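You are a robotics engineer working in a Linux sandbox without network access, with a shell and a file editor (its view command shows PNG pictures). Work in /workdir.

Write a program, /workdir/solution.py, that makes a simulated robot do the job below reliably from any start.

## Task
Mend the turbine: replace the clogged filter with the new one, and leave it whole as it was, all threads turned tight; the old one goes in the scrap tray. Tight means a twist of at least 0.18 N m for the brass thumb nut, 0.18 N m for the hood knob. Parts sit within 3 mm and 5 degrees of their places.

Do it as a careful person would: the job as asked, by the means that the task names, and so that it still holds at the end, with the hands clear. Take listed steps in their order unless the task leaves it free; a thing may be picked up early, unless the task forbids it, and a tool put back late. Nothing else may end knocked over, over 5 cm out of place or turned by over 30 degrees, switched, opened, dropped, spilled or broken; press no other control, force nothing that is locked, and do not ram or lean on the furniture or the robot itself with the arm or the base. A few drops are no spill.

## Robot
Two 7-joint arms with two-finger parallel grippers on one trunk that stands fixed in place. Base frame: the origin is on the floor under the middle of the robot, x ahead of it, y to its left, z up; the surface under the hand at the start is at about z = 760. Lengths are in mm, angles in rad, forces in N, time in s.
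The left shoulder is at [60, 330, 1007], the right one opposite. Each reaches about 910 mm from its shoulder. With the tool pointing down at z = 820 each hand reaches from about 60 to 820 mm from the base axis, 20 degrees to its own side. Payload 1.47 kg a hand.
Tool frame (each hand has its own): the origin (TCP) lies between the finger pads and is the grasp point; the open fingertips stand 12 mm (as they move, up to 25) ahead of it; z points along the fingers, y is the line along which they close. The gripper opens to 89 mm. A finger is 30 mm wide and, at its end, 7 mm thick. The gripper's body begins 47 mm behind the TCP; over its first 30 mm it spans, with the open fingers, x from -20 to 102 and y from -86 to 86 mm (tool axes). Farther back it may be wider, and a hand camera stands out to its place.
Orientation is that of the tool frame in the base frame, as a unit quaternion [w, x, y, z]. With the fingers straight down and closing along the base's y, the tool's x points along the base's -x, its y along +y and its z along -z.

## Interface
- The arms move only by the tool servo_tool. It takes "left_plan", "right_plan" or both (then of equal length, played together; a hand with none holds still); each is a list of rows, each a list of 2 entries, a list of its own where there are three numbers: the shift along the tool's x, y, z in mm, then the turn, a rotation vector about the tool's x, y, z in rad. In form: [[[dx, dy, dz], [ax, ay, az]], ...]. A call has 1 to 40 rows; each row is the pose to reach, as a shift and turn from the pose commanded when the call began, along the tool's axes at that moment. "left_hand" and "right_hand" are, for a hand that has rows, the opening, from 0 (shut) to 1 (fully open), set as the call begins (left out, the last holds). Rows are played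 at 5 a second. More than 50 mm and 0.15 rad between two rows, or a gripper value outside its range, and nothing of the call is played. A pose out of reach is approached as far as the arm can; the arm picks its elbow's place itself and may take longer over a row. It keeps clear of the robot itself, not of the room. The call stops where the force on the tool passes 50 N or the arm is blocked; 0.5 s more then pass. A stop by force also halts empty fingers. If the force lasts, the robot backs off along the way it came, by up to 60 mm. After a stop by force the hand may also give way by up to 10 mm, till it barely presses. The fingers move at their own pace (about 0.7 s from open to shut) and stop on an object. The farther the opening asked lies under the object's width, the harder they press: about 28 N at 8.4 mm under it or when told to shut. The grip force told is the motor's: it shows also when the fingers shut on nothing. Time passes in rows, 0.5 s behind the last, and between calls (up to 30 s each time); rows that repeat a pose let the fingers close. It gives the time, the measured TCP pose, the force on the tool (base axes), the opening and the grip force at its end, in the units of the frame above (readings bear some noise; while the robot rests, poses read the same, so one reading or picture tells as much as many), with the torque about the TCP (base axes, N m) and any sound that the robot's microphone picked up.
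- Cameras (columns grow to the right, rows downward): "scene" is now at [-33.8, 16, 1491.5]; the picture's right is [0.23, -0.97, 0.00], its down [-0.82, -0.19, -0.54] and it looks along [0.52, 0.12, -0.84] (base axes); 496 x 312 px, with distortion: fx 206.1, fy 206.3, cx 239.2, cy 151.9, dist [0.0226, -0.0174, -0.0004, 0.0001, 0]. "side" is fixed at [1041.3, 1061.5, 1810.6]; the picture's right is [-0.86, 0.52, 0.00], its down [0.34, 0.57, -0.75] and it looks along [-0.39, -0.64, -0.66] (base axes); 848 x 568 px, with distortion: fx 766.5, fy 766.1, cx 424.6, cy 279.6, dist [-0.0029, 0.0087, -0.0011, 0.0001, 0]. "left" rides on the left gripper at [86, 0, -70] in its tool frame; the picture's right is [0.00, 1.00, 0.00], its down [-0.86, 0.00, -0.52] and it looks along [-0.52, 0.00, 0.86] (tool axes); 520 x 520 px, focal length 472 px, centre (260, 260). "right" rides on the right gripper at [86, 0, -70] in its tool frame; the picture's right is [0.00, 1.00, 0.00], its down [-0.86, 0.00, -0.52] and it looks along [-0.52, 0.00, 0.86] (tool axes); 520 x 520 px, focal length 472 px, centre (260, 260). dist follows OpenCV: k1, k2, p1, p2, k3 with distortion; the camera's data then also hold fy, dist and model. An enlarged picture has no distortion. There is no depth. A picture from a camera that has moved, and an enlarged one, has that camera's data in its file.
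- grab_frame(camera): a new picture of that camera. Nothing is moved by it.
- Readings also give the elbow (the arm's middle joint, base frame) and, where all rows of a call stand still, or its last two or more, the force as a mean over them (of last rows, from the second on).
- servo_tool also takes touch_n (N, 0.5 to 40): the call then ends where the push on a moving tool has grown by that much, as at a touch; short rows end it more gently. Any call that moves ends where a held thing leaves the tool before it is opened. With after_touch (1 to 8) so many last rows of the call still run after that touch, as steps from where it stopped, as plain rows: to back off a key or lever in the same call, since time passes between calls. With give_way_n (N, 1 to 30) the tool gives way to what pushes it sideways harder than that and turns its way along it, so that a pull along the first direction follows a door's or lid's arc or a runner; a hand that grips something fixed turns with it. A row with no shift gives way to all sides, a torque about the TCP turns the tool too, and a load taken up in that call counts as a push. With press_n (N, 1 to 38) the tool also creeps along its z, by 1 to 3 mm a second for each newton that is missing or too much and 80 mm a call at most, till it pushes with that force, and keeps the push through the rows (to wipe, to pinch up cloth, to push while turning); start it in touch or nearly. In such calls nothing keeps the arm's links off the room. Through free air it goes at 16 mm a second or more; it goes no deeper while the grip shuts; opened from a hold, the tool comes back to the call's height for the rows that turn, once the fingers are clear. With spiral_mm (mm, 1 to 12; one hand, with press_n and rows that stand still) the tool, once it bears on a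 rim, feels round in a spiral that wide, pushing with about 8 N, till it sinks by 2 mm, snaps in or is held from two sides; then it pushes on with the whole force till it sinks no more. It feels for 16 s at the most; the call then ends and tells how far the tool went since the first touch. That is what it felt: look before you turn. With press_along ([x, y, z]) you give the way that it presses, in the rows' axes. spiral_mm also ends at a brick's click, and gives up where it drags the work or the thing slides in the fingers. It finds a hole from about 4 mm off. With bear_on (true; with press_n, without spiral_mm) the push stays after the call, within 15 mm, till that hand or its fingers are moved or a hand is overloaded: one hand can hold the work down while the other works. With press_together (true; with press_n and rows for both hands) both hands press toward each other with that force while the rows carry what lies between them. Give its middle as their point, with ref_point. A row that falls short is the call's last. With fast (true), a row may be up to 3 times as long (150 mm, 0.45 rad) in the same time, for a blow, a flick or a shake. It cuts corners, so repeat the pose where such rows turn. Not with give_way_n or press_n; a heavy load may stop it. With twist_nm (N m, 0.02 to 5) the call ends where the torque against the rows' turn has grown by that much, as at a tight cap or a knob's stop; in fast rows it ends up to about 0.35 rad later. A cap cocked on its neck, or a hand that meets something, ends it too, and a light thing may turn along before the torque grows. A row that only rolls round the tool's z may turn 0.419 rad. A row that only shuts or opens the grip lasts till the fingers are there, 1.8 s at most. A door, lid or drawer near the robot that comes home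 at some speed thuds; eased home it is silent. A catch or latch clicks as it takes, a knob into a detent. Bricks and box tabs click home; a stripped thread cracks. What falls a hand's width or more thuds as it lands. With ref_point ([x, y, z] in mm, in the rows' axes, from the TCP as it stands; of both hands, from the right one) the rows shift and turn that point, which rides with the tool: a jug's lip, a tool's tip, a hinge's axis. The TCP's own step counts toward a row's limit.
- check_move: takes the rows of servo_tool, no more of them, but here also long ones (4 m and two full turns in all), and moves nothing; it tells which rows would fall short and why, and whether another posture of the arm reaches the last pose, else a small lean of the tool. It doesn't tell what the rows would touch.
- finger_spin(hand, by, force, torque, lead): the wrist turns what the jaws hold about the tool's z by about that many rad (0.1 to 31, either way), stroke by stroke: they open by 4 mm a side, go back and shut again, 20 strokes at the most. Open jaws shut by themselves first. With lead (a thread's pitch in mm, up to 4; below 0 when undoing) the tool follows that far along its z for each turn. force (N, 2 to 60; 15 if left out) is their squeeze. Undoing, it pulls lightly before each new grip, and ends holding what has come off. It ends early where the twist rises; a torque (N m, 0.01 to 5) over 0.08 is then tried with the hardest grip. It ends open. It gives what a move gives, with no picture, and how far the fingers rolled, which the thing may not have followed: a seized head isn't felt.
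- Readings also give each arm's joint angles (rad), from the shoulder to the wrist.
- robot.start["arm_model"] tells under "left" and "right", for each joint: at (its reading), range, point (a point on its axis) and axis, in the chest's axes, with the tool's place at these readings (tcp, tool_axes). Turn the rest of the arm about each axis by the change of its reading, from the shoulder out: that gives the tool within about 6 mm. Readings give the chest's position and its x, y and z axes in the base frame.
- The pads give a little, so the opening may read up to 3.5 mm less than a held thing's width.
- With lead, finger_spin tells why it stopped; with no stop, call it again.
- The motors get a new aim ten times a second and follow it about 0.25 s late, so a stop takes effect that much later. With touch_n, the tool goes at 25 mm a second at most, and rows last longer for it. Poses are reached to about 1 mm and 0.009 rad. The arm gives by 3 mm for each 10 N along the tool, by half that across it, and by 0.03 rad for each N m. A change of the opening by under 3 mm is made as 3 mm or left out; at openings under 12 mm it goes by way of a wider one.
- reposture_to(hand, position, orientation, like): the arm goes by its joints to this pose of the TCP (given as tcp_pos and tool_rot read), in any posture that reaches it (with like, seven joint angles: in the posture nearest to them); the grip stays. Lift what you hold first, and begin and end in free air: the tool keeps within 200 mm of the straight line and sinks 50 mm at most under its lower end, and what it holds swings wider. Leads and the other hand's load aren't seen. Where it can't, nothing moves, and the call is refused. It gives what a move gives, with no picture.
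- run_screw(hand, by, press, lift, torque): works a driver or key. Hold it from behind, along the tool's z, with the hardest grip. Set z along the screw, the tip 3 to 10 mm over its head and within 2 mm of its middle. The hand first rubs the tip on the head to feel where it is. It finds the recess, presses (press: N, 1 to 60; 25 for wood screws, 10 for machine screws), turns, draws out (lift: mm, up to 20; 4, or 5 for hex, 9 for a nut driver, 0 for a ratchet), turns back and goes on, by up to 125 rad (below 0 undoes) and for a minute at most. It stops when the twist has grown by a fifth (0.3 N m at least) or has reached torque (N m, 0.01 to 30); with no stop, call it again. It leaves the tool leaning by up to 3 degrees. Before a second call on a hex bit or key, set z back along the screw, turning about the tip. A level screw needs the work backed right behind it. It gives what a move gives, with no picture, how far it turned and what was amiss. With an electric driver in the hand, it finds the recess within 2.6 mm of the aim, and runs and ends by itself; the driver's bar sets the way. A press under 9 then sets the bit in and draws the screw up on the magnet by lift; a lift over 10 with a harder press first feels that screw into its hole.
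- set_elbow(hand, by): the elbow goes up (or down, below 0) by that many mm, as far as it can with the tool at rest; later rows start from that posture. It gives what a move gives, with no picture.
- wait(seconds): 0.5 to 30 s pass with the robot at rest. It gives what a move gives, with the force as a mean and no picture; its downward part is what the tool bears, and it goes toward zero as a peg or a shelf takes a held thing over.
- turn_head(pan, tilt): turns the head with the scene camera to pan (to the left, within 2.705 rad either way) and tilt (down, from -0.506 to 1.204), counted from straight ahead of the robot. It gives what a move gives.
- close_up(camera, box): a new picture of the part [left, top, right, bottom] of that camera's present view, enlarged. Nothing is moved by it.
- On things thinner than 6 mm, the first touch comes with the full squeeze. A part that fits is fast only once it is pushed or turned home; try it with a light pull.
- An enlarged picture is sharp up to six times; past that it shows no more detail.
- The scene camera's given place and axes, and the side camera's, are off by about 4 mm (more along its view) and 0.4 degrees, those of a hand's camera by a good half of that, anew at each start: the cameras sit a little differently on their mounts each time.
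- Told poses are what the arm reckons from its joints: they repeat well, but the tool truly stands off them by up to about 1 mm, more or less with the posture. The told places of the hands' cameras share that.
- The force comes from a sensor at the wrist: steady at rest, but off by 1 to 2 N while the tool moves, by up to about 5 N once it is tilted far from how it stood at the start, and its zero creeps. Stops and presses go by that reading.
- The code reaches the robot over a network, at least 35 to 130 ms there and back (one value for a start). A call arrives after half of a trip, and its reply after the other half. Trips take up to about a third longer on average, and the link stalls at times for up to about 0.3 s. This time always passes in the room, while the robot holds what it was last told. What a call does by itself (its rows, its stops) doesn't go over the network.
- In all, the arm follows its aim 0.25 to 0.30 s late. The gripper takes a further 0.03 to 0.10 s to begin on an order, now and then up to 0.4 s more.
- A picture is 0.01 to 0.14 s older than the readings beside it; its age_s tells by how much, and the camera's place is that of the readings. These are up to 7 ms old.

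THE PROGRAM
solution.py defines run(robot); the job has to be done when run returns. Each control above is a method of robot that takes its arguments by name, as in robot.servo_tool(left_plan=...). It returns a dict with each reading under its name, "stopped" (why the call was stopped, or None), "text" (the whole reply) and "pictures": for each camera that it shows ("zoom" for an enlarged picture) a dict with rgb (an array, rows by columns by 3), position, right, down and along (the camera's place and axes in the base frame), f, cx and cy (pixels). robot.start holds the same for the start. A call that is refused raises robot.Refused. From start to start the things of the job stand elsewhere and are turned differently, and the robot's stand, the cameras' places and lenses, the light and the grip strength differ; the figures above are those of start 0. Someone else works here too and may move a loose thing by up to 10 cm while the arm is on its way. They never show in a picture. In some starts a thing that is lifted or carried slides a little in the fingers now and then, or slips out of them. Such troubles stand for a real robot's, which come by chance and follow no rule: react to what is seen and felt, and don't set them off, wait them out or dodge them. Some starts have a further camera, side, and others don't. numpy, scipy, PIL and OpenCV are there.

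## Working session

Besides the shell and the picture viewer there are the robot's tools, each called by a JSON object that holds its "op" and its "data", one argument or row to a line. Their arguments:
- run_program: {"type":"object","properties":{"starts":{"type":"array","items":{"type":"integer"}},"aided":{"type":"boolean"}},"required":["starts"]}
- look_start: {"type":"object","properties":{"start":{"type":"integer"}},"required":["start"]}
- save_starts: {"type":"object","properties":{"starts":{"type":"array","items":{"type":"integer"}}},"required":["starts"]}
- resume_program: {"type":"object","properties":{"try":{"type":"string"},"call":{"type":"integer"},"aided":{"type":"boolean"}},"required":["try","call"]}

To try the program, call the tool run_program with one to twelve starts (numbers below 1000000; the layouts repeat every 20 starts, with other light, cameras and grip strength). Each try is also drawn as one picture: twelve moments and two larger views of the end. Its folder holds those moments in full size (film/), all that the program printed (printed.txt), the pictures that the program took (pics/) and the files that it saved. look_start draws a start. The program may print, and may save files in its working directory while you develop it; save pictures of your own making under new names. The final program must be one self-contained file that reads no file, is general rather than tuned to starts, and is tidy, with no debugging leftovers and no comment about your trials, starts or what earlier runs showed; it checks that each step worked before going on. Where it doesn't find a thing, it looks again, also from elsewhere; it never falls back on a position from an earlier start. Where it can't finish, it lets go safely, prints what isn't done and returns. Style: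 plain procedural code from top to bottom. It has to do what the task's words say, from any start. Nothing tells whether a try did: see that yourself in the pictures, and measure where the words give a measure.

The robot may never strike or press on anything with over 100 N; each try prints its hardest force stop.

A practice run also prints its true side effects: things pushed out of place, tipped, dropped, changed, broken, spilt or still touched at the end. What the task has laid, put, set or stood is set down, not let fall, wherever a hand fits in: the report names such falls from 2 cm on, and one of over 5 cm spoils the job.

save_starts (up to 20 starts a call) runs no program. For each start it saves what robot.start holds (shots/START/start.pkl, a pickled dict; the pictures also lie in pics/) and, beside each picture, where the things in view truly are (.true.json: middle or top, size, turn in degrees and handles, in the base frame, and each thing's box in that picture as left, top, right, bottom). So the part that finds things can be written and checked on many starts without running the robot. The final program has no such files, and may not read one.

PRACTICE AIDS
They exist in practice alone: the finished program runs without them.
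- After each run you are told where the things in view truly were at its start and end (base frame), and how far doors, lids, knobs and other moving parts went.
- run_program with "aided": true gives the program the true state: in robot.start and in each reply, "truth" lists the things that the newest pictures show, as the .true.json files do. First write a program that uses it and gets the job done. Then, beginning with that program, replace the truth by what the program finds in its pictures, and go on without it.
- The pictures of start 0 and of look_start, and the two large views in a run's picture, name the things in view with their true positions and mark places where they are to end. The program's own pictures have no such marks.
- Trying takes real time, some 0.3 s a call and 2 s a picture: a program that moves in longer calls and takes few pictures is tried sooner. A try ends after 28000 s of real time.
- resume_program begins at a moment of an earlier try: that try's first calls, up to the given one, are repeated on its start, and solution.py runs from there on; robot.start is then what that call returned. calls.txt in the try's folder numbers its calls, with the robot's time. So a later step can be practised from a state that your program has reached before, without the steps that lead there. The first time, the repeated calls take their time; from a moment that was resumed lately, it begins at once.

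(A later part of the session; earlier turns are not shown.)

```bash
cd /workdir && cat src/c_arm.py
```

```text
# ---------------------------------------------------------------- the arm
# A pose is (x, y, z, bearing, lean about x, lean about y) of a tool that points down; the bearing is the
# direction in which its camera stands out.

def leaning(position, bearing, lean=0.0):
    return np.r_[position, bearing, -lean * np.sin(bearing), lean * np.cos(bearing)]


def raised(pose, by):
    return pose + [0, 0, by, 0, 0, 0]


def turned(pose, by):
    return pose + [0, 0, 0, by, 0, 0]


def attitude(pose):
    turn = Rotation.from_rotvec([pose[4], pose[5], 0]) * Rotation.from_rotvec(pose[3] * UP)
    return turn.as_matrix() * [1, -1, -1]


def along(bearing):
    return np.array([np.cos(bearing), np.sin(bearing), 0.0])


def heading(place):
    """The bearing at which the wrist is in the middle of its travel."""
    x, y = place[:2] - SHOULDERS[S['hand']]
    return np.arctan2(y, x)


def stretch(xy, hand=None):
    return np.linalg.norm(xy - SHOULDERS[hand or S['hand']], axis=-1)


def stud_pose(z, turn=0.0):
    return leaning([*S['stud'], z], heading(S['stud']) + turn)


def spare_reach(pose):
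    """How much farther the arm could stretch or fold at this pose."""
    wrist = pose[:3] - 247 * attitude(pose)[:, 2]
    out = stretch(wrist[:2])
    return min(649 - np.hypot(out - 76, wrist[2] - 1007), out - 180)


def facing(spot, bearing, distance):
    """A pose that points at the spot from this far off: from straight above, or aslant if the arm is too short."""
    poses = [np.r_[spot, bearing, leaning(spot, heading(spot), -lean)[4:]] for lean in np.linspace(0, 0.8, 17)]
    for pose in poses:
        pose[:3] -= distance * attitude(pose)[:, 2]
    return max(poses, key=lambda pose: min(spare_reach(pose), 12))


def lowest(pose, corners):
    return pose[2] + (corners @ attitude(pose)[2]).min()


def reading(name):
    return S['reading'][S['hand'] + '_' + name]


def measured():
    position = np.array(reading('tcp_pos'), float)
    turn = Rotation.from_quat(np.roll(reading('tool_rot'), -1)).as_matrix() * [1, -1, -1]
    lean = np.cross(UP, turn[:, 2]) / np.sinc(np.arccos(min(turn[2, 2], 1.0)) / np.pi)
    bearing = (Rotation.from_rotvec(-lean) * Rotation.from_matrix(turn)).as_rotvec()[2]
    rough = heading(position) + reading('joint angles')[6] * (1 if S['hand'] == 'left' else -1)
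    return np.r_[position, bearing + 2 * np.pi * round((rough - bearing) / (2 * np.pi)), lean[:2]]


def use_hand(hand):
    S['hand'] = hand
    S['pose'] = measured()


def move(*goals, step=40.0, settle=0, **options):
    """Go through the goals on straight lines. False if a touch, a twist or the arm's length ended the move early."""
    path = [S['pose']]
    for goal in goals:
        way = goal - path[-1]
        rows = int(max(np.linalg.norm(way[:3]) / step, np.linalg.norm(way[3:]) / 0.14)) + 1
        path += list(np.linspace(path[-1], goal, rows + 1)[1:])
    path += path[-1:] * settle
    for first in range(1, len(path), 40):
        start, poses = S['pose'], path[first:first + 40]
        back = attitude(start).T
        plan = [[(back @ (pose - start)[:3]).tolist(), Rotation.from_matrix(back @ attitude(pose)).as_rotvec().tolist()]
                for pose in poses]
        S['reading'] = S['robot'].servo_tool(**{S['hand'] + '_plan': plan}, **options)
        stop, reached = S['reading']['stopped'], measured()
        S['pose'] = poses[-1].copy()
        short = np.linalg.norm((reached - S['pose'])[:3]) > 6
        if stop and "row's line" in stop and np.allclose(np.delete(start, 2), np.delete(poses[-1], 2), atol=0.01):
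            S['pose'][2] = reached[2]
        elif stop or short or 'spiral_mm' in options:
            S['pose'] = reached
        elif 'press_n' in options:
            S['pose'][2] = reached[2]
        elif not options:
            S['pose'] += (reached - S['pose']) * [0.5, 0.5, 0.5, 0.3, 0.3, 0.3]
        check_hold()
        if stop and not {'touch_n', 'twist_nm', 'spiral_mm'} & set(options):
            raise Setback('the arm was stopped: ' + stop)
        if stop or short:
            return False
    return True


def held_place(pose):
    middle, pitch = S['grip']
    x, y, z = attitude(pose) @ [np.sin(pitch), 0, -np.cos(pitch)]
    return np.r_[pose[:3] + attitude(pose) @ middle, np.arctan2(np.hypot(x, y), z), np.arctan2(y, x)]


def held_foot(pose):
    """The level of the held part's lowest point."""
    place = held_place(pose)
    return place[2] - rise_of(PARTS[S['held']]['shape'], place[3])


def check_hold():
    name = S['held']
    if name and (reading('width') < S['width'] - 6 or 'left the tool' in (S['reading']['stopped'] or '')):
        S['held'] = None
        if name not in S['stack']:
            below = held_place(S['pose'])[:2]
            S['loose'][name] = standing(PARTS[name]['shape'], np.r_[below, surface(below)])
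        raise Setback('the %s slipped from the fingers' % name)


def set_fingers(opening):
    move(S['pose'], **{S['hand'] + '_hand': min(opening / FULL_OPENING, 1.0)})


def feel_to(z, force=3.0, step=2.0):
    """Go straight up or down to z; True if the tool met something on the way."""
    return not move(raised(S['pose'], z - S['pose'][2]), step=step, touch_n=force)


def spin(by, pitch, torque):
    """Turn a threaded part stroke by stroke (clockwise if by is positive); return why that ended, if it did."""
    lead = pitch if by > 0 else -pitch
    S['reading'] = S['robot'].finger_spin(hand=S['hand'], by=by, force=15, torque=torque, lead=lead)
    S['pose'] = measured()
    return S['reading']['stopped'] or ''


# ---------------------------------------------------------------- the cameras

def camera_axes(pic):
    return np.c_[pic['right'], pic['down'], pic['along']]


def with_mount(pic, mount):
    """The picture with its camera shifted and turned by the mount's error, given in the camera's axes."""
    axes = camera_axes(pic)
    right, down, along = (axes @ Rotation.from_rotvec(mount[3:]).as_matrix()).T
    return dict(pic, position=pic['position'] + axes @ mount[:3], right=right, down=down, along=along)


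def enlarge(camera, view, size, points):
    pixels = project(view, points)
    low = np.clip(pixels.min(0), 0, np.subtract(size, 40))
    high = np.clip(pixels.max(0), low + 40, size)
    return S['robot'].close_up(camera=camera, box=np.r_[low, high].round().astype(int).tolist())['pictures']['zoom']


def hand_picture(points=None):
    """A picture of the hand camera, enlarged to these points if any are given."""
    if points is None:
        pic = S['robot'].grab_frame(camera=S['hand'])['pictures'][S['hand']]
    else:
        pose = measured()
        axes = attitude(pose)
        view = dict(position=pose[:3] + axes @ CAMERA, right=axes[:, 1], down=axes @ [-0.857, 0, -0.515],
                    along=axes @ [-0.515, 0, 0.857], f=472, cx=260, cy=260)
        pic = enlarge(S['hand'], view, (520, 520), points)
    return with_mount(pic, S['mount']) if S['hand'] == S['worker'] else pic


def head_picture(points):
    """A picture of the head camera, enlarged to these points."""
    view = S['head view']
    pic = enlarge('scene', view, view['rgb'].shape[1::-1], points)
    pic['head'] = np.array(S['head shift']) #DEV
    return dict(pic, position=pic['position'] + np.r_[S['head shift'], 0])


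def turn_head(pan, tilt):
    S['reading'] = S['robot'].turn_head(pan=float(pan), tilt=tilt)
    S['head view'] = S['robot'].grab_frame(camera='scene')['pictures']['scene']


# ---------------------------------------------------------------- keeping clear of things

def placed(points, place):
    return Rotation.from_rotvec(place[2] * UP).apply(points) + [place[0], place[1], 0]


def within(xy, place, half_sides):
    cos, sin = np.cos(place[2]), np.sin(place[2])
    return (abs((xy - place[:2]) @ [[cos, -sin], [sin, cos]]) < half_sides).all(-1)


def surface(xy):
    """The level of the table, the tray or the turbine at these places."""
    level = np.where(within(xy, S['tray'], (54, 49)), TRAY_FLOOR, TABLE)
    level = np.where(within(xy, np.r_[S['stud'], S['case turn']], (60, 80)), DECK, level)
    distance = np.linalg.norm(xy - S['stud'], axis=-1)
    for name in S['stack']:
        for radius, height in PARTS[name]['shape']:
            level = np.maximum(level, (distance < radius) * (PARTS[name]['seat'] + height))
    return level


def leaflet_stand():
    """Points on the leaflet's stand, taken a little larger because it is seen only from afar."""
    points = grid([-3.5, 0, 0], (100, 217, 0), (9.25, 15.5, 1))
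    points[:, 2] = np.interp(points[:, 0], [-100, 52, 100], [TABLE, 1030, TABLE])
    return placed(points, S['leaflet'])


def obstacles(skip=None):
    """Points on the upper sides of all that stands on the bench."""
    case = np.r_[grid([0, 0, DECK], (60, 80, 0), 10), grid([0, 88, 812], (12, 6, 0), 6)]
    clouds = [leaflet_stand(), placed(case, [*S['stud'], S['case turn']]),
              straight_outline(TRAY_EDGES, S['tray'][None], 12)[0][0],
              grid([S['racks'], 0, RACK_TOP], (0, 900, 0), 15), around(S['stud'], 4, 900, STUD_TIP)]
    places = {name: standing(PARTS[name]['shape'], np.r_[S['stud'], PARTS[name]['seat']]) for name in S['stack']}
    clouds += [shell(PARTS[name]['shape'], place) for name, place in {**places, **S['loose']}.items() if name != skip]
    return np.vstack(clouds)


def clearance(pose, points, opening, held=None):
    """The least distance from the points to the gripper and its load, taken as boxes that reach far up."""
    half = opening / 2
    boxes = [(-15, 15, half + 8, 25), (-15, 15, half + 15, 11), (-17, 17, half + 26, -5), (-20, 20, half + 41, -28),
             (-36, 36, 47, -47), (0, 103, 16, -47), (-53, 0, 13, -75), (-48, 48, 48, -130)]
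    if held:
        shape, (middle, pitch) = PARTS[held]['shape'], S['grip']
        boxes.append((middle[0] - rise_of(shape, pitch + LYING), middle[0] + rise_of(shape, pitch - LYING),
                      radius_of(shape), middle[2] + rise_of(shape, pitch)))
    x, y, z = ((points - pose[:3]) @ attitude(pose)).T
    back, front, side, depth = np.array(boxes, float).T[..., None]
    gaps = np.maximum([np.maximum(back - x, x - front), abs(y) - side, z - depth], 0)
    return np.linalg.norm(gaps, axis=0).min()


def cleared(pose, points):
    """The pose, raised over the points that are in its way and drawn in to within reach."""
    pose = pose.copy()
    while True:
        if clearance(pose, points, reading('width'), S['held']) < 12 or lowest(pose, BODY) < TABLE + 12:
            pose[2] += 4
        elif spare_reach(pose) < 2 and stretch(pose[:2]) > 500:
            pose[:2] -= 4 * along(heading(pose))[:2]
        else:
            return pose


def unwind():
    """Lift the hand, and bring the arm back to its plain posture."""
    high = np.r_[SHOULDERS[S['hand']] + 380 * along(heading(S['pose']))[:2], 1180.0]
    move(raised(S['pose'], 1060.0 - S['pose'][2]))
    move(np.r_[high, S['pose'][3:]])
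    orientation = np.roll(Rotation.from_matrix(attitude(leaning(high, heading(high)))).as_quat(), 1)
    S['reading'] = S['robot'].reposture_to(hand=S['hand'], position=high.tolist(), orientation=orientation.tolist(),
                                           like=PLAIN_POSTURE)
    S['pose'] = measured()
    check_hold()


def follow(path):
    """Go along the path, higher where something stands in its way."""
    points = obstacles()
    path = np.array([cleared(pose, points) for pose in path])
    levels, end = np.pad(path[:, 2], 1, mode='edge'), path[-1].copy()
    path[:, 2] = np.max([levels[:-2], levels[1:-1], levels[2:]], 0)
    move(*[cleared(pose, points) for pose in path], end, step=30.0 if S['held'] else 45.0, settle=1)
    if abs(reading('joint angles')[4]) > 2.2 and np.linalg.norm(S['pose'][4:]) < 0.5:
        unwind()
        raise Setback('the arm had wound itself up')


def travel(goal):
    way = goal - S['pose']
    follow(np.linspace(S['pose'], goal, int(max(np.linalg.norm(way[:2]) / 25, np.linalg.norm(way[3:]) / 0.13)) + 2))


def route(start, goal):
    """A short way across the bench that keeps to bare table, away from its edges and from other things."""
    spots, room = S['map'][:, :2], S['map'][:, 2]
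    for name, place in S['loose'].items():
        room = np.minimum(room, np.linalg.norm(spots - place[:2], axis=1) - radius_of(PARTS[name]['shape']))
    risk = 1 + np.clip(radius_of(PARTS[S['held']]['shape']) + 45 - room, 0, 60) / 15
    risk += 10 * (within(spots, S['tray'], (70, 65)) | (spots[:, 0] < S['edge'] + 30) | (stretch(spots) > EASY_REACH))
    tree = cKDTree(spots)
    here, there = tree.query_pairs(28, output_type='ndarray').T
    costs = np.linalg.norm(spots[here] - spots[there], axis=1) * (risk[here] + risk[there])
    first, last = tree.query([start, goal])[1]
    onward = dijkstra(csr_matrix((costs, (here, there)), [len(spots)] * 2), False, last, True)[1]
    cells = [first]
    while cells[-1] != last:
        cells.append(onward[cells[-1]])
    return np.vstack([start, spots[cells[1:-1]], goal])


def carry(goal):
    """Take the held part to the goal close over bare table, where it would come to no harm if it fell."""
    spots = route(held_place(S['pose'])[:2], held_place(goal)[:2])
    path = np.linspace(S['pose'], goal, max(len(spots), int(np.linalg.norm((goal - S['pose'])[3:]) / 0.13) + 2))
    for pose, share in zip(path[1:-1], np.linspace(0, len(spots) - 1, len(path))[1:]):
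        pose[:2] += [np.interp(share, range(len(spots)), column) for column in spots.T] - held_place(pose)[:2]
        pose[2] += TABLE + HOVER - held_foot(pose)
    follow(path)


def roomiest(name, poses, costs):
    """Which of these poses leaves most room to open the fingers round the part, less its cost; and that room.

    A pose costs more if the hand was blocked on its way to a like one."""
    points = obstacles(skip=name)
    distances = np.linalg.norm(points[:, :2] - poses[0][:2], axis=1)
    points = points[distances <= max(330, distances.min())]
    rooms = [min(clearance(pose, points, S['width'] + 14), spare_reach(raised(pose, 60))) for pose in poses]
    turns = [abs(pose[3] - heading(pose)) for pose in poses]
    for blocked in S['blocked']:
        costs = costs + 40 * (np.linalg.norm((poses - blocked) / [30, 30, 30, 0.5, 0.1, 0.1], axis=1) < 1)
    best = np.argmax(np.minimum(rooms, 25) + 8 * np.minimum(rooms, 5) - 1.5 * np.array(turns) - costs)
    return best, rooms[best]


def plan_grip(name, place, endwise=False):
    """Choose the grip for a resting part; return its pose and the room round the gripper.

    A lying part that is hemmed in is taken endwise, by its faces, so that it can be laid somewhere else."""
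    shape, axis, upright = PARTS[name]['shape'], axis_of(place), place[3] == STANDING
    height, bottom = height_of(shape), place[2] - rise_of(shape, place[3])
    level, S['width'] = (height / 2, height) if endwise else PARTS[name]['waist'] if upright else girth_of(shape)
    turns = np.linspace(-2.6, 2.6, 27)
    if STANDING < place[3] < INVERTED:
        turns = (place[4] - heading(place) + np.array([0, np.pi]) + endwise * np.pi / 2) % (2 * np.pi) - np.pi
    poses, grips, costs = [], [], []
    for turn, lean, shift in product(turns[abs(turns) < 2.95].clip(-2.7, 2.7), np.arange(-7, 6) * 0.15, (0, -7, 7)):
        pose = leaning(place[:3] + (level - height / 2) * axis, heading(place) + turn, lean)
        axes = attitude(pose)
        pose[:3] += axes @ [shift, 0, -PADS]
        lift = max(bottom + (level - 6 if upright else 1.5) - lowest(pose, FINGERTIPS), 0)
        pose[2] += lift
        if lowest(pose, BODY) > bottom + 4 and (lift < 6 or not upright) and (lean > -0.8 or abs(turn) < 0.7):
            pitch = -0.55 if endwise else np.arctan2(axis @ axes[:, 0], -axis @ axes[:, 2])
            askew = abs(lean) if upright or endwise else abs(pitch + np.clip(-pitch, -1.2, 0.6))
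            poses.append(pose)
            grips.append(((place[:3] - pose[:3]) @ axes, pitch))
            costs.append(2 * abs(shift) + 50 * askew + 3 * lift * upright)
    best, room = roomiest(name, poses, costs)
    if room < 1.5 and place[3] == LYING and height < 70 and not endwise:
        return plan_grip(name, place, endwise=True)
    S['grip'] = grips[best]
    return poses[best], room


def pose_for(spot, bearing):
    """The pose that stands the held part on this spot, as nearly upright as the tool can lean there."""
    middle, pitch = S['grip']
    for lean in np.linspace(np.clip(-pitch, *LEANS), 0, 28):
        pose = leaning(spot + rise_of(PARTS[S['held']]['shape'], pitch + lean) * UP, bearing, lean)
        pose[:3] -= attitude(pose) @ middle
        if lowest(pose, BODY) > spot[2] - 4:
            break
    return raised(pose, max(spot[2] + 4 - lowest(pose, BODY), 0))


def plan_release(spot):
    """The pose for standing the held part on this spot, and the room round the gripper."""
    widest = 0.3 if S['grip'][1] > 0.5 else 2.6  # a steep lean has to stay in the arm's own plane
    poses = [pose_for(spot, heading(spot) + turn) for turn in np.linspace(-widest, widest, 27)]
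    best, room = roomiest(S['held'], poses, 0.0)
    return poses[best], room
```

```bash
cd /workdir && cat src/d_find.py
```

```text
# ---------------------------------------------------------------- finding things

def park(hand):
    """Take the hand up and aside, out of the head camera's view."""
    use_hand(hand)
    aside = np.array([270.0, 520.0 if hand == 'left' else -520.0, 1200.0])
    up = raised(S['pose'], max(1060.0 - S['pose'][2], 0.0))
    while spare_reach(up) < 10 and up[2] > S['pose'][2]:
        up[2] -= 5
    move(up, leaning(aside, heading(aside)))


def change_hand(hand):
    if hand != S['hand']:
        park(S['hand'])
        use_hand(hand)


def map_bare_table():
    """Map the even surface round the tray and on to the leaflet: for each cell, how far it extends all round."""
    cells = grid([S['tray'][0], S['tray'][1] - 50, TABLE], (260, 520, 0), 4.0).reshape(131, -1, 3)
    pic = head_picture(cells.reshape(-1, 3))
    colour = sample(log_colour(pic), project(pic, cells))
    near_tray = abs(np.linalg.norm(cells[..., :2] - S['tray'][:2], axis=2) - 95) < 10
    colour -= np.median(colour[near_tray], 0)
    brightness = colour.mean(2)
    slope = cv2.morphologyEx(brightness, cv2.MORPH_GRADIENT, np.ones((3, 3)))
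    even = (np.linalg.norm(colour - brightness[..., None], axis=2) < 0.07) & (abs(brightness) < 0.35) & (slope < 0.12)
    regions = label(cv2.morphologyEx(cv2.medianBlur(even.astype(np.uint8), 3), cv2.MORPH_OPEN, np.ones((3, 3))))[0]
    table = regions == np.bincount(regions[near_tray & (regions > 0)], minlength=2)[1:].argmax() + 1
    x, y, inner = cells[..., 0], cells[..., 1], distance_transform_edt(table) > 3
    if not inner.any():
        raise Setback('no bare table was seen')
    S['edge'] = x[inner].min() - 12
    table |= (regions > 0) & (x >= S['edge']) & (x < S['stud'][0]) & (y > S['tray'][1]) & (y < S['leaflet'][1] - 210)
    extent = 4 * distance_transform_edt(np.pad(table[1:-1, 1:-1], 1))
    S['map'] = np.dstack([x, y, extent])[::3, ::3].reshape(-1, 3)


def survey():
    """Find the turbine, the tray, the leaflet stand and the new filter with the head camera."""
    for pan, tilt in ((0.1, 0.9), (-0.3, 0.8), (0.5, 0.8), (0.1, 0.6), (0.1, 1.1)):
        turn_head(pan, tilt)
        pic = head_picture(around((500, 0), 600, TABLE))
        case, tray = coloured_patch(pic, 'blue', 820, 150), coloured_patch(pic, 'red', 772, 100)
        pic = head_picture(around(case, 130, TABLE, 950))
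        stack, stack_support = fit_upright(pic, HOOD_AND_KNOB, np.r_[case, DECK], 50)
        S['stud'] = stack[:2]
        S['case turn'] = fit_straight(pic, CASE_EDGES, [*S['stud'], 0], 5, 1.6)[0][2]
        S['racks'] = S['stud'][0] + 145
        pic = head_picture(around(tray, 110, TABLE))
        S['tray'], tray_support = fit_straight(pic, TRAY_EDGES, [*tray, 0], 12, 0.8)
        beside = S['stud'] + [0, 390]
        pic = head_picture(around(beside, 300, TABLE, 1030))
        S['leaflet'], leaflet_support = fit_straight(pic, LEAFLET_EDGES, [*beside, 0], 150, 0.4)
        pic = head_picture(around(S['stud'], 270, TABLE, 800))
        spare, filter_support = fit_upright(pic, FILTER, np.r_[S['stud'], TABLE], 300)
        S['loose']['new filter'] = standing(FILTER, spare)
        note('survey', S['stud'], stack_support, S['case turn'], 'tray', S['tray'], tray_support, 'leaflet', S['leaflet'], leaflet_support, 'filter', spare, filter_support) #DEV
        if min(stack_support, tray_support, leaflet_support, filter_support) > 0.35:
            return map_bare_table()
    raise Setback('the turbine, the tray, the leaflet and the new filter were not all seen')


def calibrate():
    """Work out how the hand camera truly sits from views of the knob; False if too few of them showed it."""
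    seen_by_head = S['stud']
    sight_stud()
    seat, sights = PARTS['knob']['seat'], []
    for aside, ahead, z, turn in ((0, 0, 1045, -2.1), (0, 0, 990, -2.1), (0, 0, 990, 0), (45, 0, 1020, 0),
                                  (-45, 0, 1020, 0), (0, -40, 1000, 0), (0, 0, 1045, 0), (0, 0, 1045, 2.1),
                                  (0, 0, 990, 2.1)):
        pose = stud_pose(z, turn)
        pose[:3] += attitude(pose) @ [ahead, aside, 0]
        if spare_reach(pose) < 5:
            continue
        travel(pose)
        pic = hand_picture(around(S['stud'], 27, seat - 2, seat + 19))
        foot, support = fit_floating(pic, KNOB, np.r_[S['stud'], seat], 10)
        record('calib', 'knob', pic, foot, support) #DEV
        if support > 0.4:
            sights.append((pic, (foot + 14 * UP - pic['position']) @ camera_axes(pic)))
    if len(sights) < 5:
        return False

    def misses(guess):
        errors = []
        for pic, seen in sights:
            view = with_mount(pic, guess[:6])
            due = ([*guess[6:], seat + 14] - view['position']) @ camera_axes(view)
            errors += [*(due[:2] - seen[:2] * due[2] / seen[2]) / 0.15, (due[2] - seen[2]) / (0.004 * seen[2])]
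        return np.r_[errors, guess[:3] / 3, guess[3:6] / 0.005]

    result = least_squares(misses, np.r_[np.zeros(6), S['stud']], loss='soft_l1', x_scale='jac')
    S['mount'], S['stud'] = result.x[:6], result.x[6:]
    note('mount', S['mount'][:3], S['mount'][3:] * 1000, 'stud', S['stud'], 'res', result.fun[:-6]) #DEV
    shift = S['stud'] - seen_by_head
    if np.linalg.norm(shift) < 25:
        S['head shift'] = shift
        for place in (S['tray'], S['leaflet'], S['map'], S['loose']['new filter']):
            place[..., :2] += shift
    return True


def sight_stud():
    """Renew the turbine's place by its case, then by the stud's tip or the knob on it; True if that was seen."""
    set_fingers(FULL_OPENING)
    for turn in (0.0, -1.2, 1.2, 0.0):
        travel(stud_pose(1045.0, turn))
        pic = hand_picture()
        case, support = fit_straight(pic, CASE_EDGES, [*S['stud'], S['case turn']], 120, 0.7)
        record('case', 'case', pic, case, support) #DEV
        if support < 0.3:
            continue
        moved = np.linalg.norm(case[:2] - S['stud'])
        S['stud'], S['case turn'] = case[:2], case[2]
        if moved > 25:
            continue
        travel(stud_pose(995.0, turn))
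        pic = hand_picture(around(case, 24, 925, 958))
        if 'knob' in S['stack']:
            place, support = fit_floating(pic, KNOB, np.r_[S['stud'], PARTS['knob']['seat'] + 2], 10)
        else:
            place, support = fit_upright(pic, STUD_END, np.r_[S['stud'], STUD_TIP], 4)
        record('tip', 'knob' if 'knob' in S['stack'] else 'tip', pic, place, support) #DEV
        if support > 0.35:
            S['stud'] = place[:2]
            return True
    return False


def sight_on_stud(name):
    """The foot of a part that is on the stud, at whatever height; None if it is not there."""
    shape, seat = PARTS[name]['shape'], PARTS[name]['seat']
    play = max(shape[-1][0] - 4, 1.5)
    rise = min((STUD_TIP - seat) / 2, 12.0 if radius_of(shape) > 20 else 24.0)
    for turn in (0.0, 1.2, -1.2):
        travel(stud_pose(995.0, turn))
        pic = hand_picture(around(S['stud'], radius_of(shape) + play + 4, seat, seat + 2 * rise + height_of(shape)))
        foot, support = fit_upright(pic, shape, np.r_[S['stud'], seat + rise], max(play, 2.0), rise + 3)
        record('top', name, pic, foot, support) #DEV
        if support > 0.36:
            return foot
    return None


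def viewpoints(name, spot, distance, beyond=0.0):
    """Poses all round that point at the spot, or this far beyond it; those with the freest view come first."""
    spot = np.r_[spot[:2], surface(spot[:2])]
    points, rays = obstacles(), obstacles(skip=name) - spot
    rays /= np.linalg.norm(rays, axis=1, keepdims=True) + 1e-6
    views = []
    for turn in (0.0, 1.2, -1.2, 2.4, -2.4):
        bearing = heading(spot) + turn
        wanted = facing(spot + beyond * along(bearing), bearing, distance)
        pose = cleared(wanted, points)
        sight = pose[:3] + attitude(pose) @ CAMERA - spot
        free_angle = np.arccos(min((rays @ sight).max() / np.linalg.norm(sight), 1.0))
        views.append((100 * min(free_angle, 0.4) - 0.1 * np.linalg.norm(pose - wanted) - 2 * abs(turn), pose))
    return [pose for _, pose in sorted(views, key=lambda view: -view[0])]


def look_down(name, spot, view):
    """Look for the part round this spot with the hand camera, in the part of its picture beyond the fingers."""
    set_fingers(FULL_OPENING)
    travel(viewpoints(name, spot, 240, 55)[view])
    pic = hand_picture()
    place, support = fit_resting(dict(pic, rgb=pic['rgb'][:370]), name, spot, 135)
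    record('far', name, pic, place, support, near=spot) #DEV
    return place, support


def scan_bench(name, spots):
    """The places along the bench where the head camera best sees the part."""
    park(S['hand'])
    sightings = []
    for spot in spots:
        pic = head_picture(around(spot, 190, TABLE, TABLE + 100))
        sightings.append(fit_resting(pic, name, spot, 150))
        record('scan', name, pic, *sightings[-1]) #DEV
    return [place for place, support in sorted(sightings, key=lambda sighting: -sighting[1])[:2] if support > 0.2]


def hover_over(name, place):
    """Look closely at a place, from other sides too if the part seems half hidden; True if the part is there."""
    size = size_of(PARTS[name]['shape'])
    for view in range(4):
        S['loose'][name] = place
        travel(viewpoints(name, place, 2 * size + 35)[view])
        pic = hand_picture(around(place, size + 10, surface(place[:2]), place[2] + size / 2))
        place, support = fit_resting(pic, name, place, 14)
        record('near', name, pic, place, support) #DEV
        if support > 0.43 and np.linalg.norm((place - S['loose'][name])[:3]) < 8:
            S['loose'][name] = place
            return True
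        if support < 0.27:
            break
    return False


def search(name):
    """Look for a loose part, first round its last known place, then along the bench; True once it is found."""
    last = S['loose'][name]
    bench = [S['stud'] + [-10, aside] for aside in (0, -240, 240, -480, -720)]
    for stage in ('near', 'scan', 'sweep'):
        if stage == 'near':
            looks = [(last, view) for view in (0, 1, 2, 3, 4)]
        else:
            looks = product(scan_bench(name, bench) if stage == 'scan' else bench, (0, 2))
        for spot, view in looks:
            if stretch(spot[:2]) < EASY_REACH + 150:
                place, support = look_down(name, spot, view)
                if support > (0.3 if stage == 'sweep' else 0.18) and hover_over(name, place):
                    return True
                S['loose'][name] = last
    return False


def gauge_held():
    """See how the held part sits in the fingers; False if it is not nearly upright in them."""
    name, pose = S['held'], measured()
    if abs(S['grip'][1]) > 0.5:
        return False
    shape = PARTS[name]['shape']
    x, y, z = held_place(pose)[:3]
    pic = hand_picture(around((x, y), radius_of(shape) + 8, z - height_of(shape) / 2 - 6, z + height_of(shape) / 2 + 3))
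    grip, support = fit_held(pic, pose, name)
    if support > 0.3:
        S['grip'] = grip
    return support > 0.3 and abs(grip[1]) < 0.2
```

```bash
cd /workdir && cat src/e_job.py
```

```text
# ---------------------------------------------------------------- handling parts

def close_on(name):
    set_fingers(0.0)
    if abs(reading('width') - S['width']) > 2.5:
        raise Setback('the fingers did not close on the %s' % name)
    S['held'] = name


def let_go():
    """Open the fingers round the part and draw them off it."""
    S['held'] = None
    set_fingers(max(reading('width'), S['width']) + 14)
    feel_to(S['pose'][2] + 25, force=8.0, step=5.0)


def parking_spot(name):
    """A place on bare table, far from its edges and from other things, and within easy reach."""
    shape = PARTS[name]['shape']
    radius, may_tip = radius_of(shape), abs(S['grip'][1]) > 0.5
    spots, extent = S['map'][:, :2], S['map'][:, 2]
    reach = np.maximum(stretch(spots), stretch(spots, S['worker']))
    gaps = np.where((extent > radius + 12) & (surface(spots) == TABLE) & (reach < EASY_REACH), 60.0, 0.0)
    gaps *= 1 + may_tip * height_of(shape) / 120
    for other, place in S['loose'].items():
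        gaps = np.minimum(gaps, np.linalg.norm(spots - place[:2], axis=1) - radius - radius_of(PARTS[other]['shape']))
    merit = np.minimum(extent, 85) + 1.5 * gaps - 0.08 * np.linalg.norm(spots - S['stud'], axis=1)
    ranking = np.argsort(0.3 * np.maximum(reach - 600, 0) - merit)
    for least_room in (15, 5):
        for best in ranking[gaps[ranking] > least_room][:300]:
            if plan_release(np.r_[spots[best], TABLE])[1] > least_room:
                return np.r_[spots[best], TABLE]
    raise Setback('there is no free place for the %s' % name)


def set_down(spot):
    """Stand the held part on this spot, feeling for the surface."""
    name = S['held']
    pose = plan_release(spot)[0]
    carry(raised(pose, HOVER))
    gauge_held()
    pose = pose_for(spot, pose[3])
    if move(np.r_[pose[:2], S['pose'][2], pose[3:]]):
        feel_to(pose[2] - min(15, lowest(pose, BODY) - spot[2] - 3))
    if np.linalg.norm((S['pose'] - pose)[:3]) > 12:
        S['blocked'].append(pose)
        S['map'][np.linalg.norm(S['map'][:, :2] - spot[:2], axis=1) < 60, 2] = 0
        raise Setback('the %s did not come to stand' % name)
    note('set down', name, spot, 'dz', S['pose'][2] - pose[2], 'tilt', held_place(pose)[3]) #DEV
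    S['loose'][name] = held_place(S['pose'])
    let_go()


def within_grasp(name):
    return search(name) and plan_grip(name, S['loose'][name])[1] > 1.5


def grasp(name):
    pose = plan_grip(name, S['loose'][name])[0]
    note('grip pose', name, pose, S['grip'], 'room', plan_grip(name, S['loose'][name])[1]) #DEV
    set_fingers(S['width'] + 14)
    travel(raised(pose, 20))
    move(pose, step=3.0, touch_n=4.0)
    if np.linalg.norm((S['pose'] - pose)[:3]) > 4:
        S['blocked'].append(pose)
        raise Setback('the fingers did not get round the %s' % name)
    close_on(name)
    del S['loose'][name]
    move(raised(S['pose'], HOVER), step=10.0)


def pick_up(name):
    """Take a part that rests on the bench; one that the working hand cannot get at is first moved by the other."""
    if not within_grasp(name):
        change_hand('left' if S['worker'] == 'right' else 'right')
        if not within_grasp(name):
            raise Setback('neither hand can find and reach the %s' % name)
        grasp(name)
        set_down(parking_spot(name))
        change_hand(S['worker'])
        if not within_grasp(name):
            raise Setback('the %s is still out of reach' % name)
    grasp(name)


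def comes_up():
    """Pull lightly on the held part; True if it follows, else the pull is taken off again."""
    start, level = S['pose'], measured()[2]
    if move(raised(start, 10.0), step=1.0, settle=1, touch_n=5.0) and measured()[2] > level + 4:
        return True
    move(start)
    return False


def unscrew(name):
    """Break the held part loose, run it up its thread, and end holding it free."""
    pitch = PARTS[name]['pitch']
    S['held'] = None
    spin(-3, pitch, 0.45)
    for _ in range(10):
        ended = spin(-31, pitch, 0.08)
        if 'come off' in ended:
            close_on(name)
        elif ended:
            # Where it catches, it is eased back and then turned on under a light pull.
            move(stud_pose(S['pose'][2]))
            close_on(name)
            move(turned(S['pose'], -1.1), twist_nm=0.15)
            move(raised(S['pose'], 1.5))
            move(turned(raised(S['pose'], 0.7), 2.6), twist_nm=0.45)
        if ended and comes_up():
            return
        S['held'] = None
    raise Setback('the %s does not come off its thread' % name)


def lift_off_stud(name):
    if feel_to(S['pose'][2] + STUD_TIP + 12 - held_foot(S['pose']), force=10.0, step=4.0):
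        raise Setback('the %s does not lift off the stud' % name)
    S['stack'].remove(name)


def take_off(name, foot):
    """Take the top part off the stud, unscrewing it if it is on a thread."""
    part = PARTS[name]
    seated = np.r_[S['stud'], part['seat']]
    if np.linalg.norm(foot - seated) < 3.5:
        foot = seated
    level, S['width'] = part['waist']
    pose = leaning(foot + (level + PADS) * UP, heading(foot) - np.pi / 2 * ('pitch' in part))
    S['grip'] = ((PADS + level - height_of(part['shape']) / 2) * UP, 0.0)
    set_fingers(S['width'] + 14)
    move(raised(pose, max(20.0, STUD_TIP + 35 - pose[2])))
    if feel_to(pose[2], force=4.0, step=3.0) and S['pose'][2] > pose[2] + 3:
        raise Setback('the fingers met something beside the %s' % name)
    close_on(name)
    if 'pitch' in part and (foot is seated or not comes_up()):
        unscrew(name)
    lift_off_stud(name)


def get_hold(name):
    """Take the part from the stud or from the bench, wherever it is."""
    if name in S['stack']:
        sight_stud()
        foot = sight_on_stud(name)
        if foot is not None:
            return take_off(name, foot)
        S['stack'].remove(name)
        S['loose'][name] = standing(PARTS[name]['shape'], np.r_[S['stud'], DECK])
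    pick_up(name)


def put_on(name):
    """Lower the held part over the stud, down to its seat or to the start of its thread."""
    part = PARTS[name]
    bearing = heading(S['stud']) + 2.4 * ('pitch' in part)
    rest = np.r_[S['stud'], part['seat'] + part.get('thread', 0.0)]
    carry(raised(pose_for(rest, bearing), STUD_TIP + 16 - rest[2]))
    pic = hand_picture()
    case, support = fit_straight(pic, CASE_EDGES, [*S['stud'], S['case turn']], 30, 0.1)
    record('check', 'case', pic, case, support) #DEV
    if support < 0.22 or np.linalg.norm(case[:2] - S['stud']) > 8:
        raise Setback('the turbine is no longer where it stood')
    if not gauge_held():
        raise Setback('the %s sits askew in the fingers' % name)
    pose = pose_for(rest, bearing)
    if not move(raised(pose, STUD_TIP + 5 - rest[2]), step=4.0, settle=1):
        raise Setback('the arm fell short of the stud')
    S['stack'].append(name)
    for _ in range(3):
        touched = feel_to(pose[2] - 16)
        note('touch', name, touched, 'dz', S['pose'][2] - pose[2], (measured() - pose)[:2]) #DEV
        if not touched:
            raise Setback('the %s met no seat' % name)
        if S['pose'][2] < pose[2] + 2.0:
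            return
        move(S['pose'], press_n=8.0, spiral_mm=3.0)
        move(raised(S['pose'], 1.5))
    raise Setback('the %s does not go down the stud' % name)


def screw_tight(name):
    """Start the held part on its thread, and turn it until the twist is reached."""
    part, bearing = PARTS[name], S['pose'][3]
    spot = np.r_[S['stud'], part['seat']]
    offset = S['pose'] - pose_for(spot, bearing)
    move(*[pose_for(spot, bearing - turn) + offset for turn in np.linspace(0.12, 4.8, 40)], press_n=4.0, twist_nm=0.25)
    if comes_up():
        if part.get('even') and offset[2] < part['thread'] / 2:  # it slid past the thread, so it is upside down
            S['grip'] = (S['grip'][0], np.pi)
        raise Setback('the %s did not catch its thread' % name)
    S['held'] = None
    set_fingers(S['width'] + 12)
    hold = part['seat'] + part['waist'][0] + PADS
    move(stud_pose(hold + part['thread'] - part['pitch'], np.pi / 2))
    ended = ''
    for _ in range(5):
        ended = ended or spin(31, part['pitch'], TWIST)
    if 'torque asked' not in ended:
        raise Setback('the %s does not get tight' % name)
    spin(1.0, part['pitch'], TWIST + 0.05)  # snug it up, as a stop in mid-stroke can come a little early
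    note('tight', name, 'dz', S['pose'][2] - hold) #DEV


# ---------------------------------------------------------------- the job

def find(name):
    """Look the bench over, choose the hand, and sight the turbine with it."""
    for hand in SHOULDERS:
        park(hand)
    survey()
    S['worker'] = 'right' if stretch(S['stud'], 'right') < max(635, stretch(S['stud'], 'left')) else 'left'
    use_hand(S['worker'])
    if not calibrate():
        raise Setback('the hand camera did not see the %s well enough' % name)


def remove(name):
    """Take the part off and park it; if it slipped on the way and came to stand on the table, it stays there."""
    if name in S['loose'] and search(name):
        if S['loose'][name][3] == STANDING and surface(S['loose'][name][:2]) == TABLE:
            return
    get_hold(name)
    set_down(parking_spot(name))


def hold_upright(name):
    """Take the part; one that lies askew in the fingers is first stood on the table and taken anew."""
    get_hold(name)
    for _ in range(5):
        if abs(S['grip'][1]) < 0.2:
            return
        set_down(parking_spot(name))
        pick_up(name)
    raise Setback('the %s does not come upright' % name)


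def sight_tray():
    """Bring the held part over the tray, and renew the tray's place."""
    for go, height, turn in [(carry, 40, 0.0)] + [(travel, 110, turn) for turn in (0.0, 0.0, 2.1, -2.1, 0.0)]:
        go(raised(pose_for(np.r_[S['tray'][:2], TRAY_FLOOR], heading(S['tray']) + turn), height))
        pic = hand_picture()
        tray, support = fit_straight(pic, TRAY_EDGES, S['tray'], 120, 0.8)
        record('tray', 'tray', pic, tray, support) #DEV
        if support > 0.3:
            moved, S['tray'] = np.linalg.norm((tray - S['tray'])[:2]), tray
            if moved < 15:
                return
    raise Setback('the scrap tray was not seen')


def in_tray(name, pic):
    place, support = fit_resting(pic, name, S['tray'], 25)
    record('scrapped', name, pic, place, support) #DEV
    return place[3] == STANDING and support > 0.52


def scrap(name):
    hold_upright(name)
    sight_tray()
    set_down(np.r_[S['tray'][:2], TRAY_FLOOR])
    if not in_tray(name, hand_picture()):
        raise Setback('the %s does not rest in the tray' % name)


def check(name):
    """See that the scrapped part is still in the tray; if not, put it back."""
    park(S['hand'])
    if not in_tray(name, head_picture(around(S['tray'], 90, TABLE, TABLE + 60))):
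        scrap(name)


def install(name):
    if name not in S['stack'] and not S['sighted']:
        if not sight_stud():
            raise Setback('the tip of the stud was not seen')
    S['sighted'] = False
    hold_upright(name)
    put_on(name)
    if 'pitch' in PARTS[name]:
        screw_tight(name)
    let_go()
    S['sighted'] = sight_stud()
    foot = sight_on_stud(name)
    if foot is None or np.linalg.norm(foot - [*S['stud'], PARTS[name]['seat']]) > 3.5:
        raise Setback('the %s is not in its seat' % name)


def put_away(name):
    """Stand on the bench what is still held, unless it is fast on the stud, and take the open fingers clear."""
    if S['held'] and name in S['stack'] and comes_up():
        lift_off_stud(name)
    if S['held'] and name not in S['stack']:
        set_down(parking_spot(name))
    else:
        let_go()


def put_down_here(name):
    """Lower what is still held until it meets something, and take the open fingers clear."""
    if S['held']:
        feel_to(S['pose'][2] + TABLE - 10 - held_foot(S['pose']))
        if name not in S['stack']:
            S['loose'][name] = held_place(S['pose'])
    let_go()


def worked(step, name):
    try:
        step(name)
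    except (Setback, S['robot'].Refused) as trouble:
        print('Setback:', trouble)
        note('SETBACK', trouble) #DEV
        return False
    return True


def free_hand(name):
    for way in (put_away, put_away, put_down_here):
        if worked(way, name):
            break
    worked(change_hand, S['worker'])
    if name in S['loose'] and np.linalg.norm(S['loose'][name][:2] - S['stud']) < 15:  # it fell back on the stud
        del S['loose'][name]
        S['stack'].append(name)


def attempt(step, name):
    """Try a step up to six times, freeing the hand after each setback; True once it has worked."""
    for _ in range(6):
        if worked(step, name):
            return True
        free_hand(name)
    return False


STEPS = [(find, 'turbine'), (remove, 'knob'), (remove, 'hood'), (remove, 'nut'), (remove, 'plate'),
         (scrap, 'old filter'), (install, 'new filter'), (install, 'plate'), (install, 'nut'), (install, 'hood'),
         (install, 'knob'), (check, 'old filter')]


def work(steps):
    for number, (step, name) in enumerate(steps):
        S['step'] = len(STEPS) - len(steps) + number #DEV
        if not attempt(step, name):
            print('Not done:', ', '.join('%s the %s' % (left.__name__, what) for left, what in steps[number:]))
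            break
    else:
        print('Done.')
    attempt(park, S['hand'])


def run(robot):
    robot = Spy(robot) #DEV
    S.update(robot=robot, reading=robot.start, worker='right', held=None, width=0.0, sighted=False, mount=np.zeros(6),
             blocked=[], loose={}, stack=['old filter', 'plate', 'nut', 'hood', 'knob'])
    S['head shift'] = np.zeros(2)
    try: work(STEPS) #DEV
    finally: dump() #DEV
    return #DEV
    work(STEPS)
```

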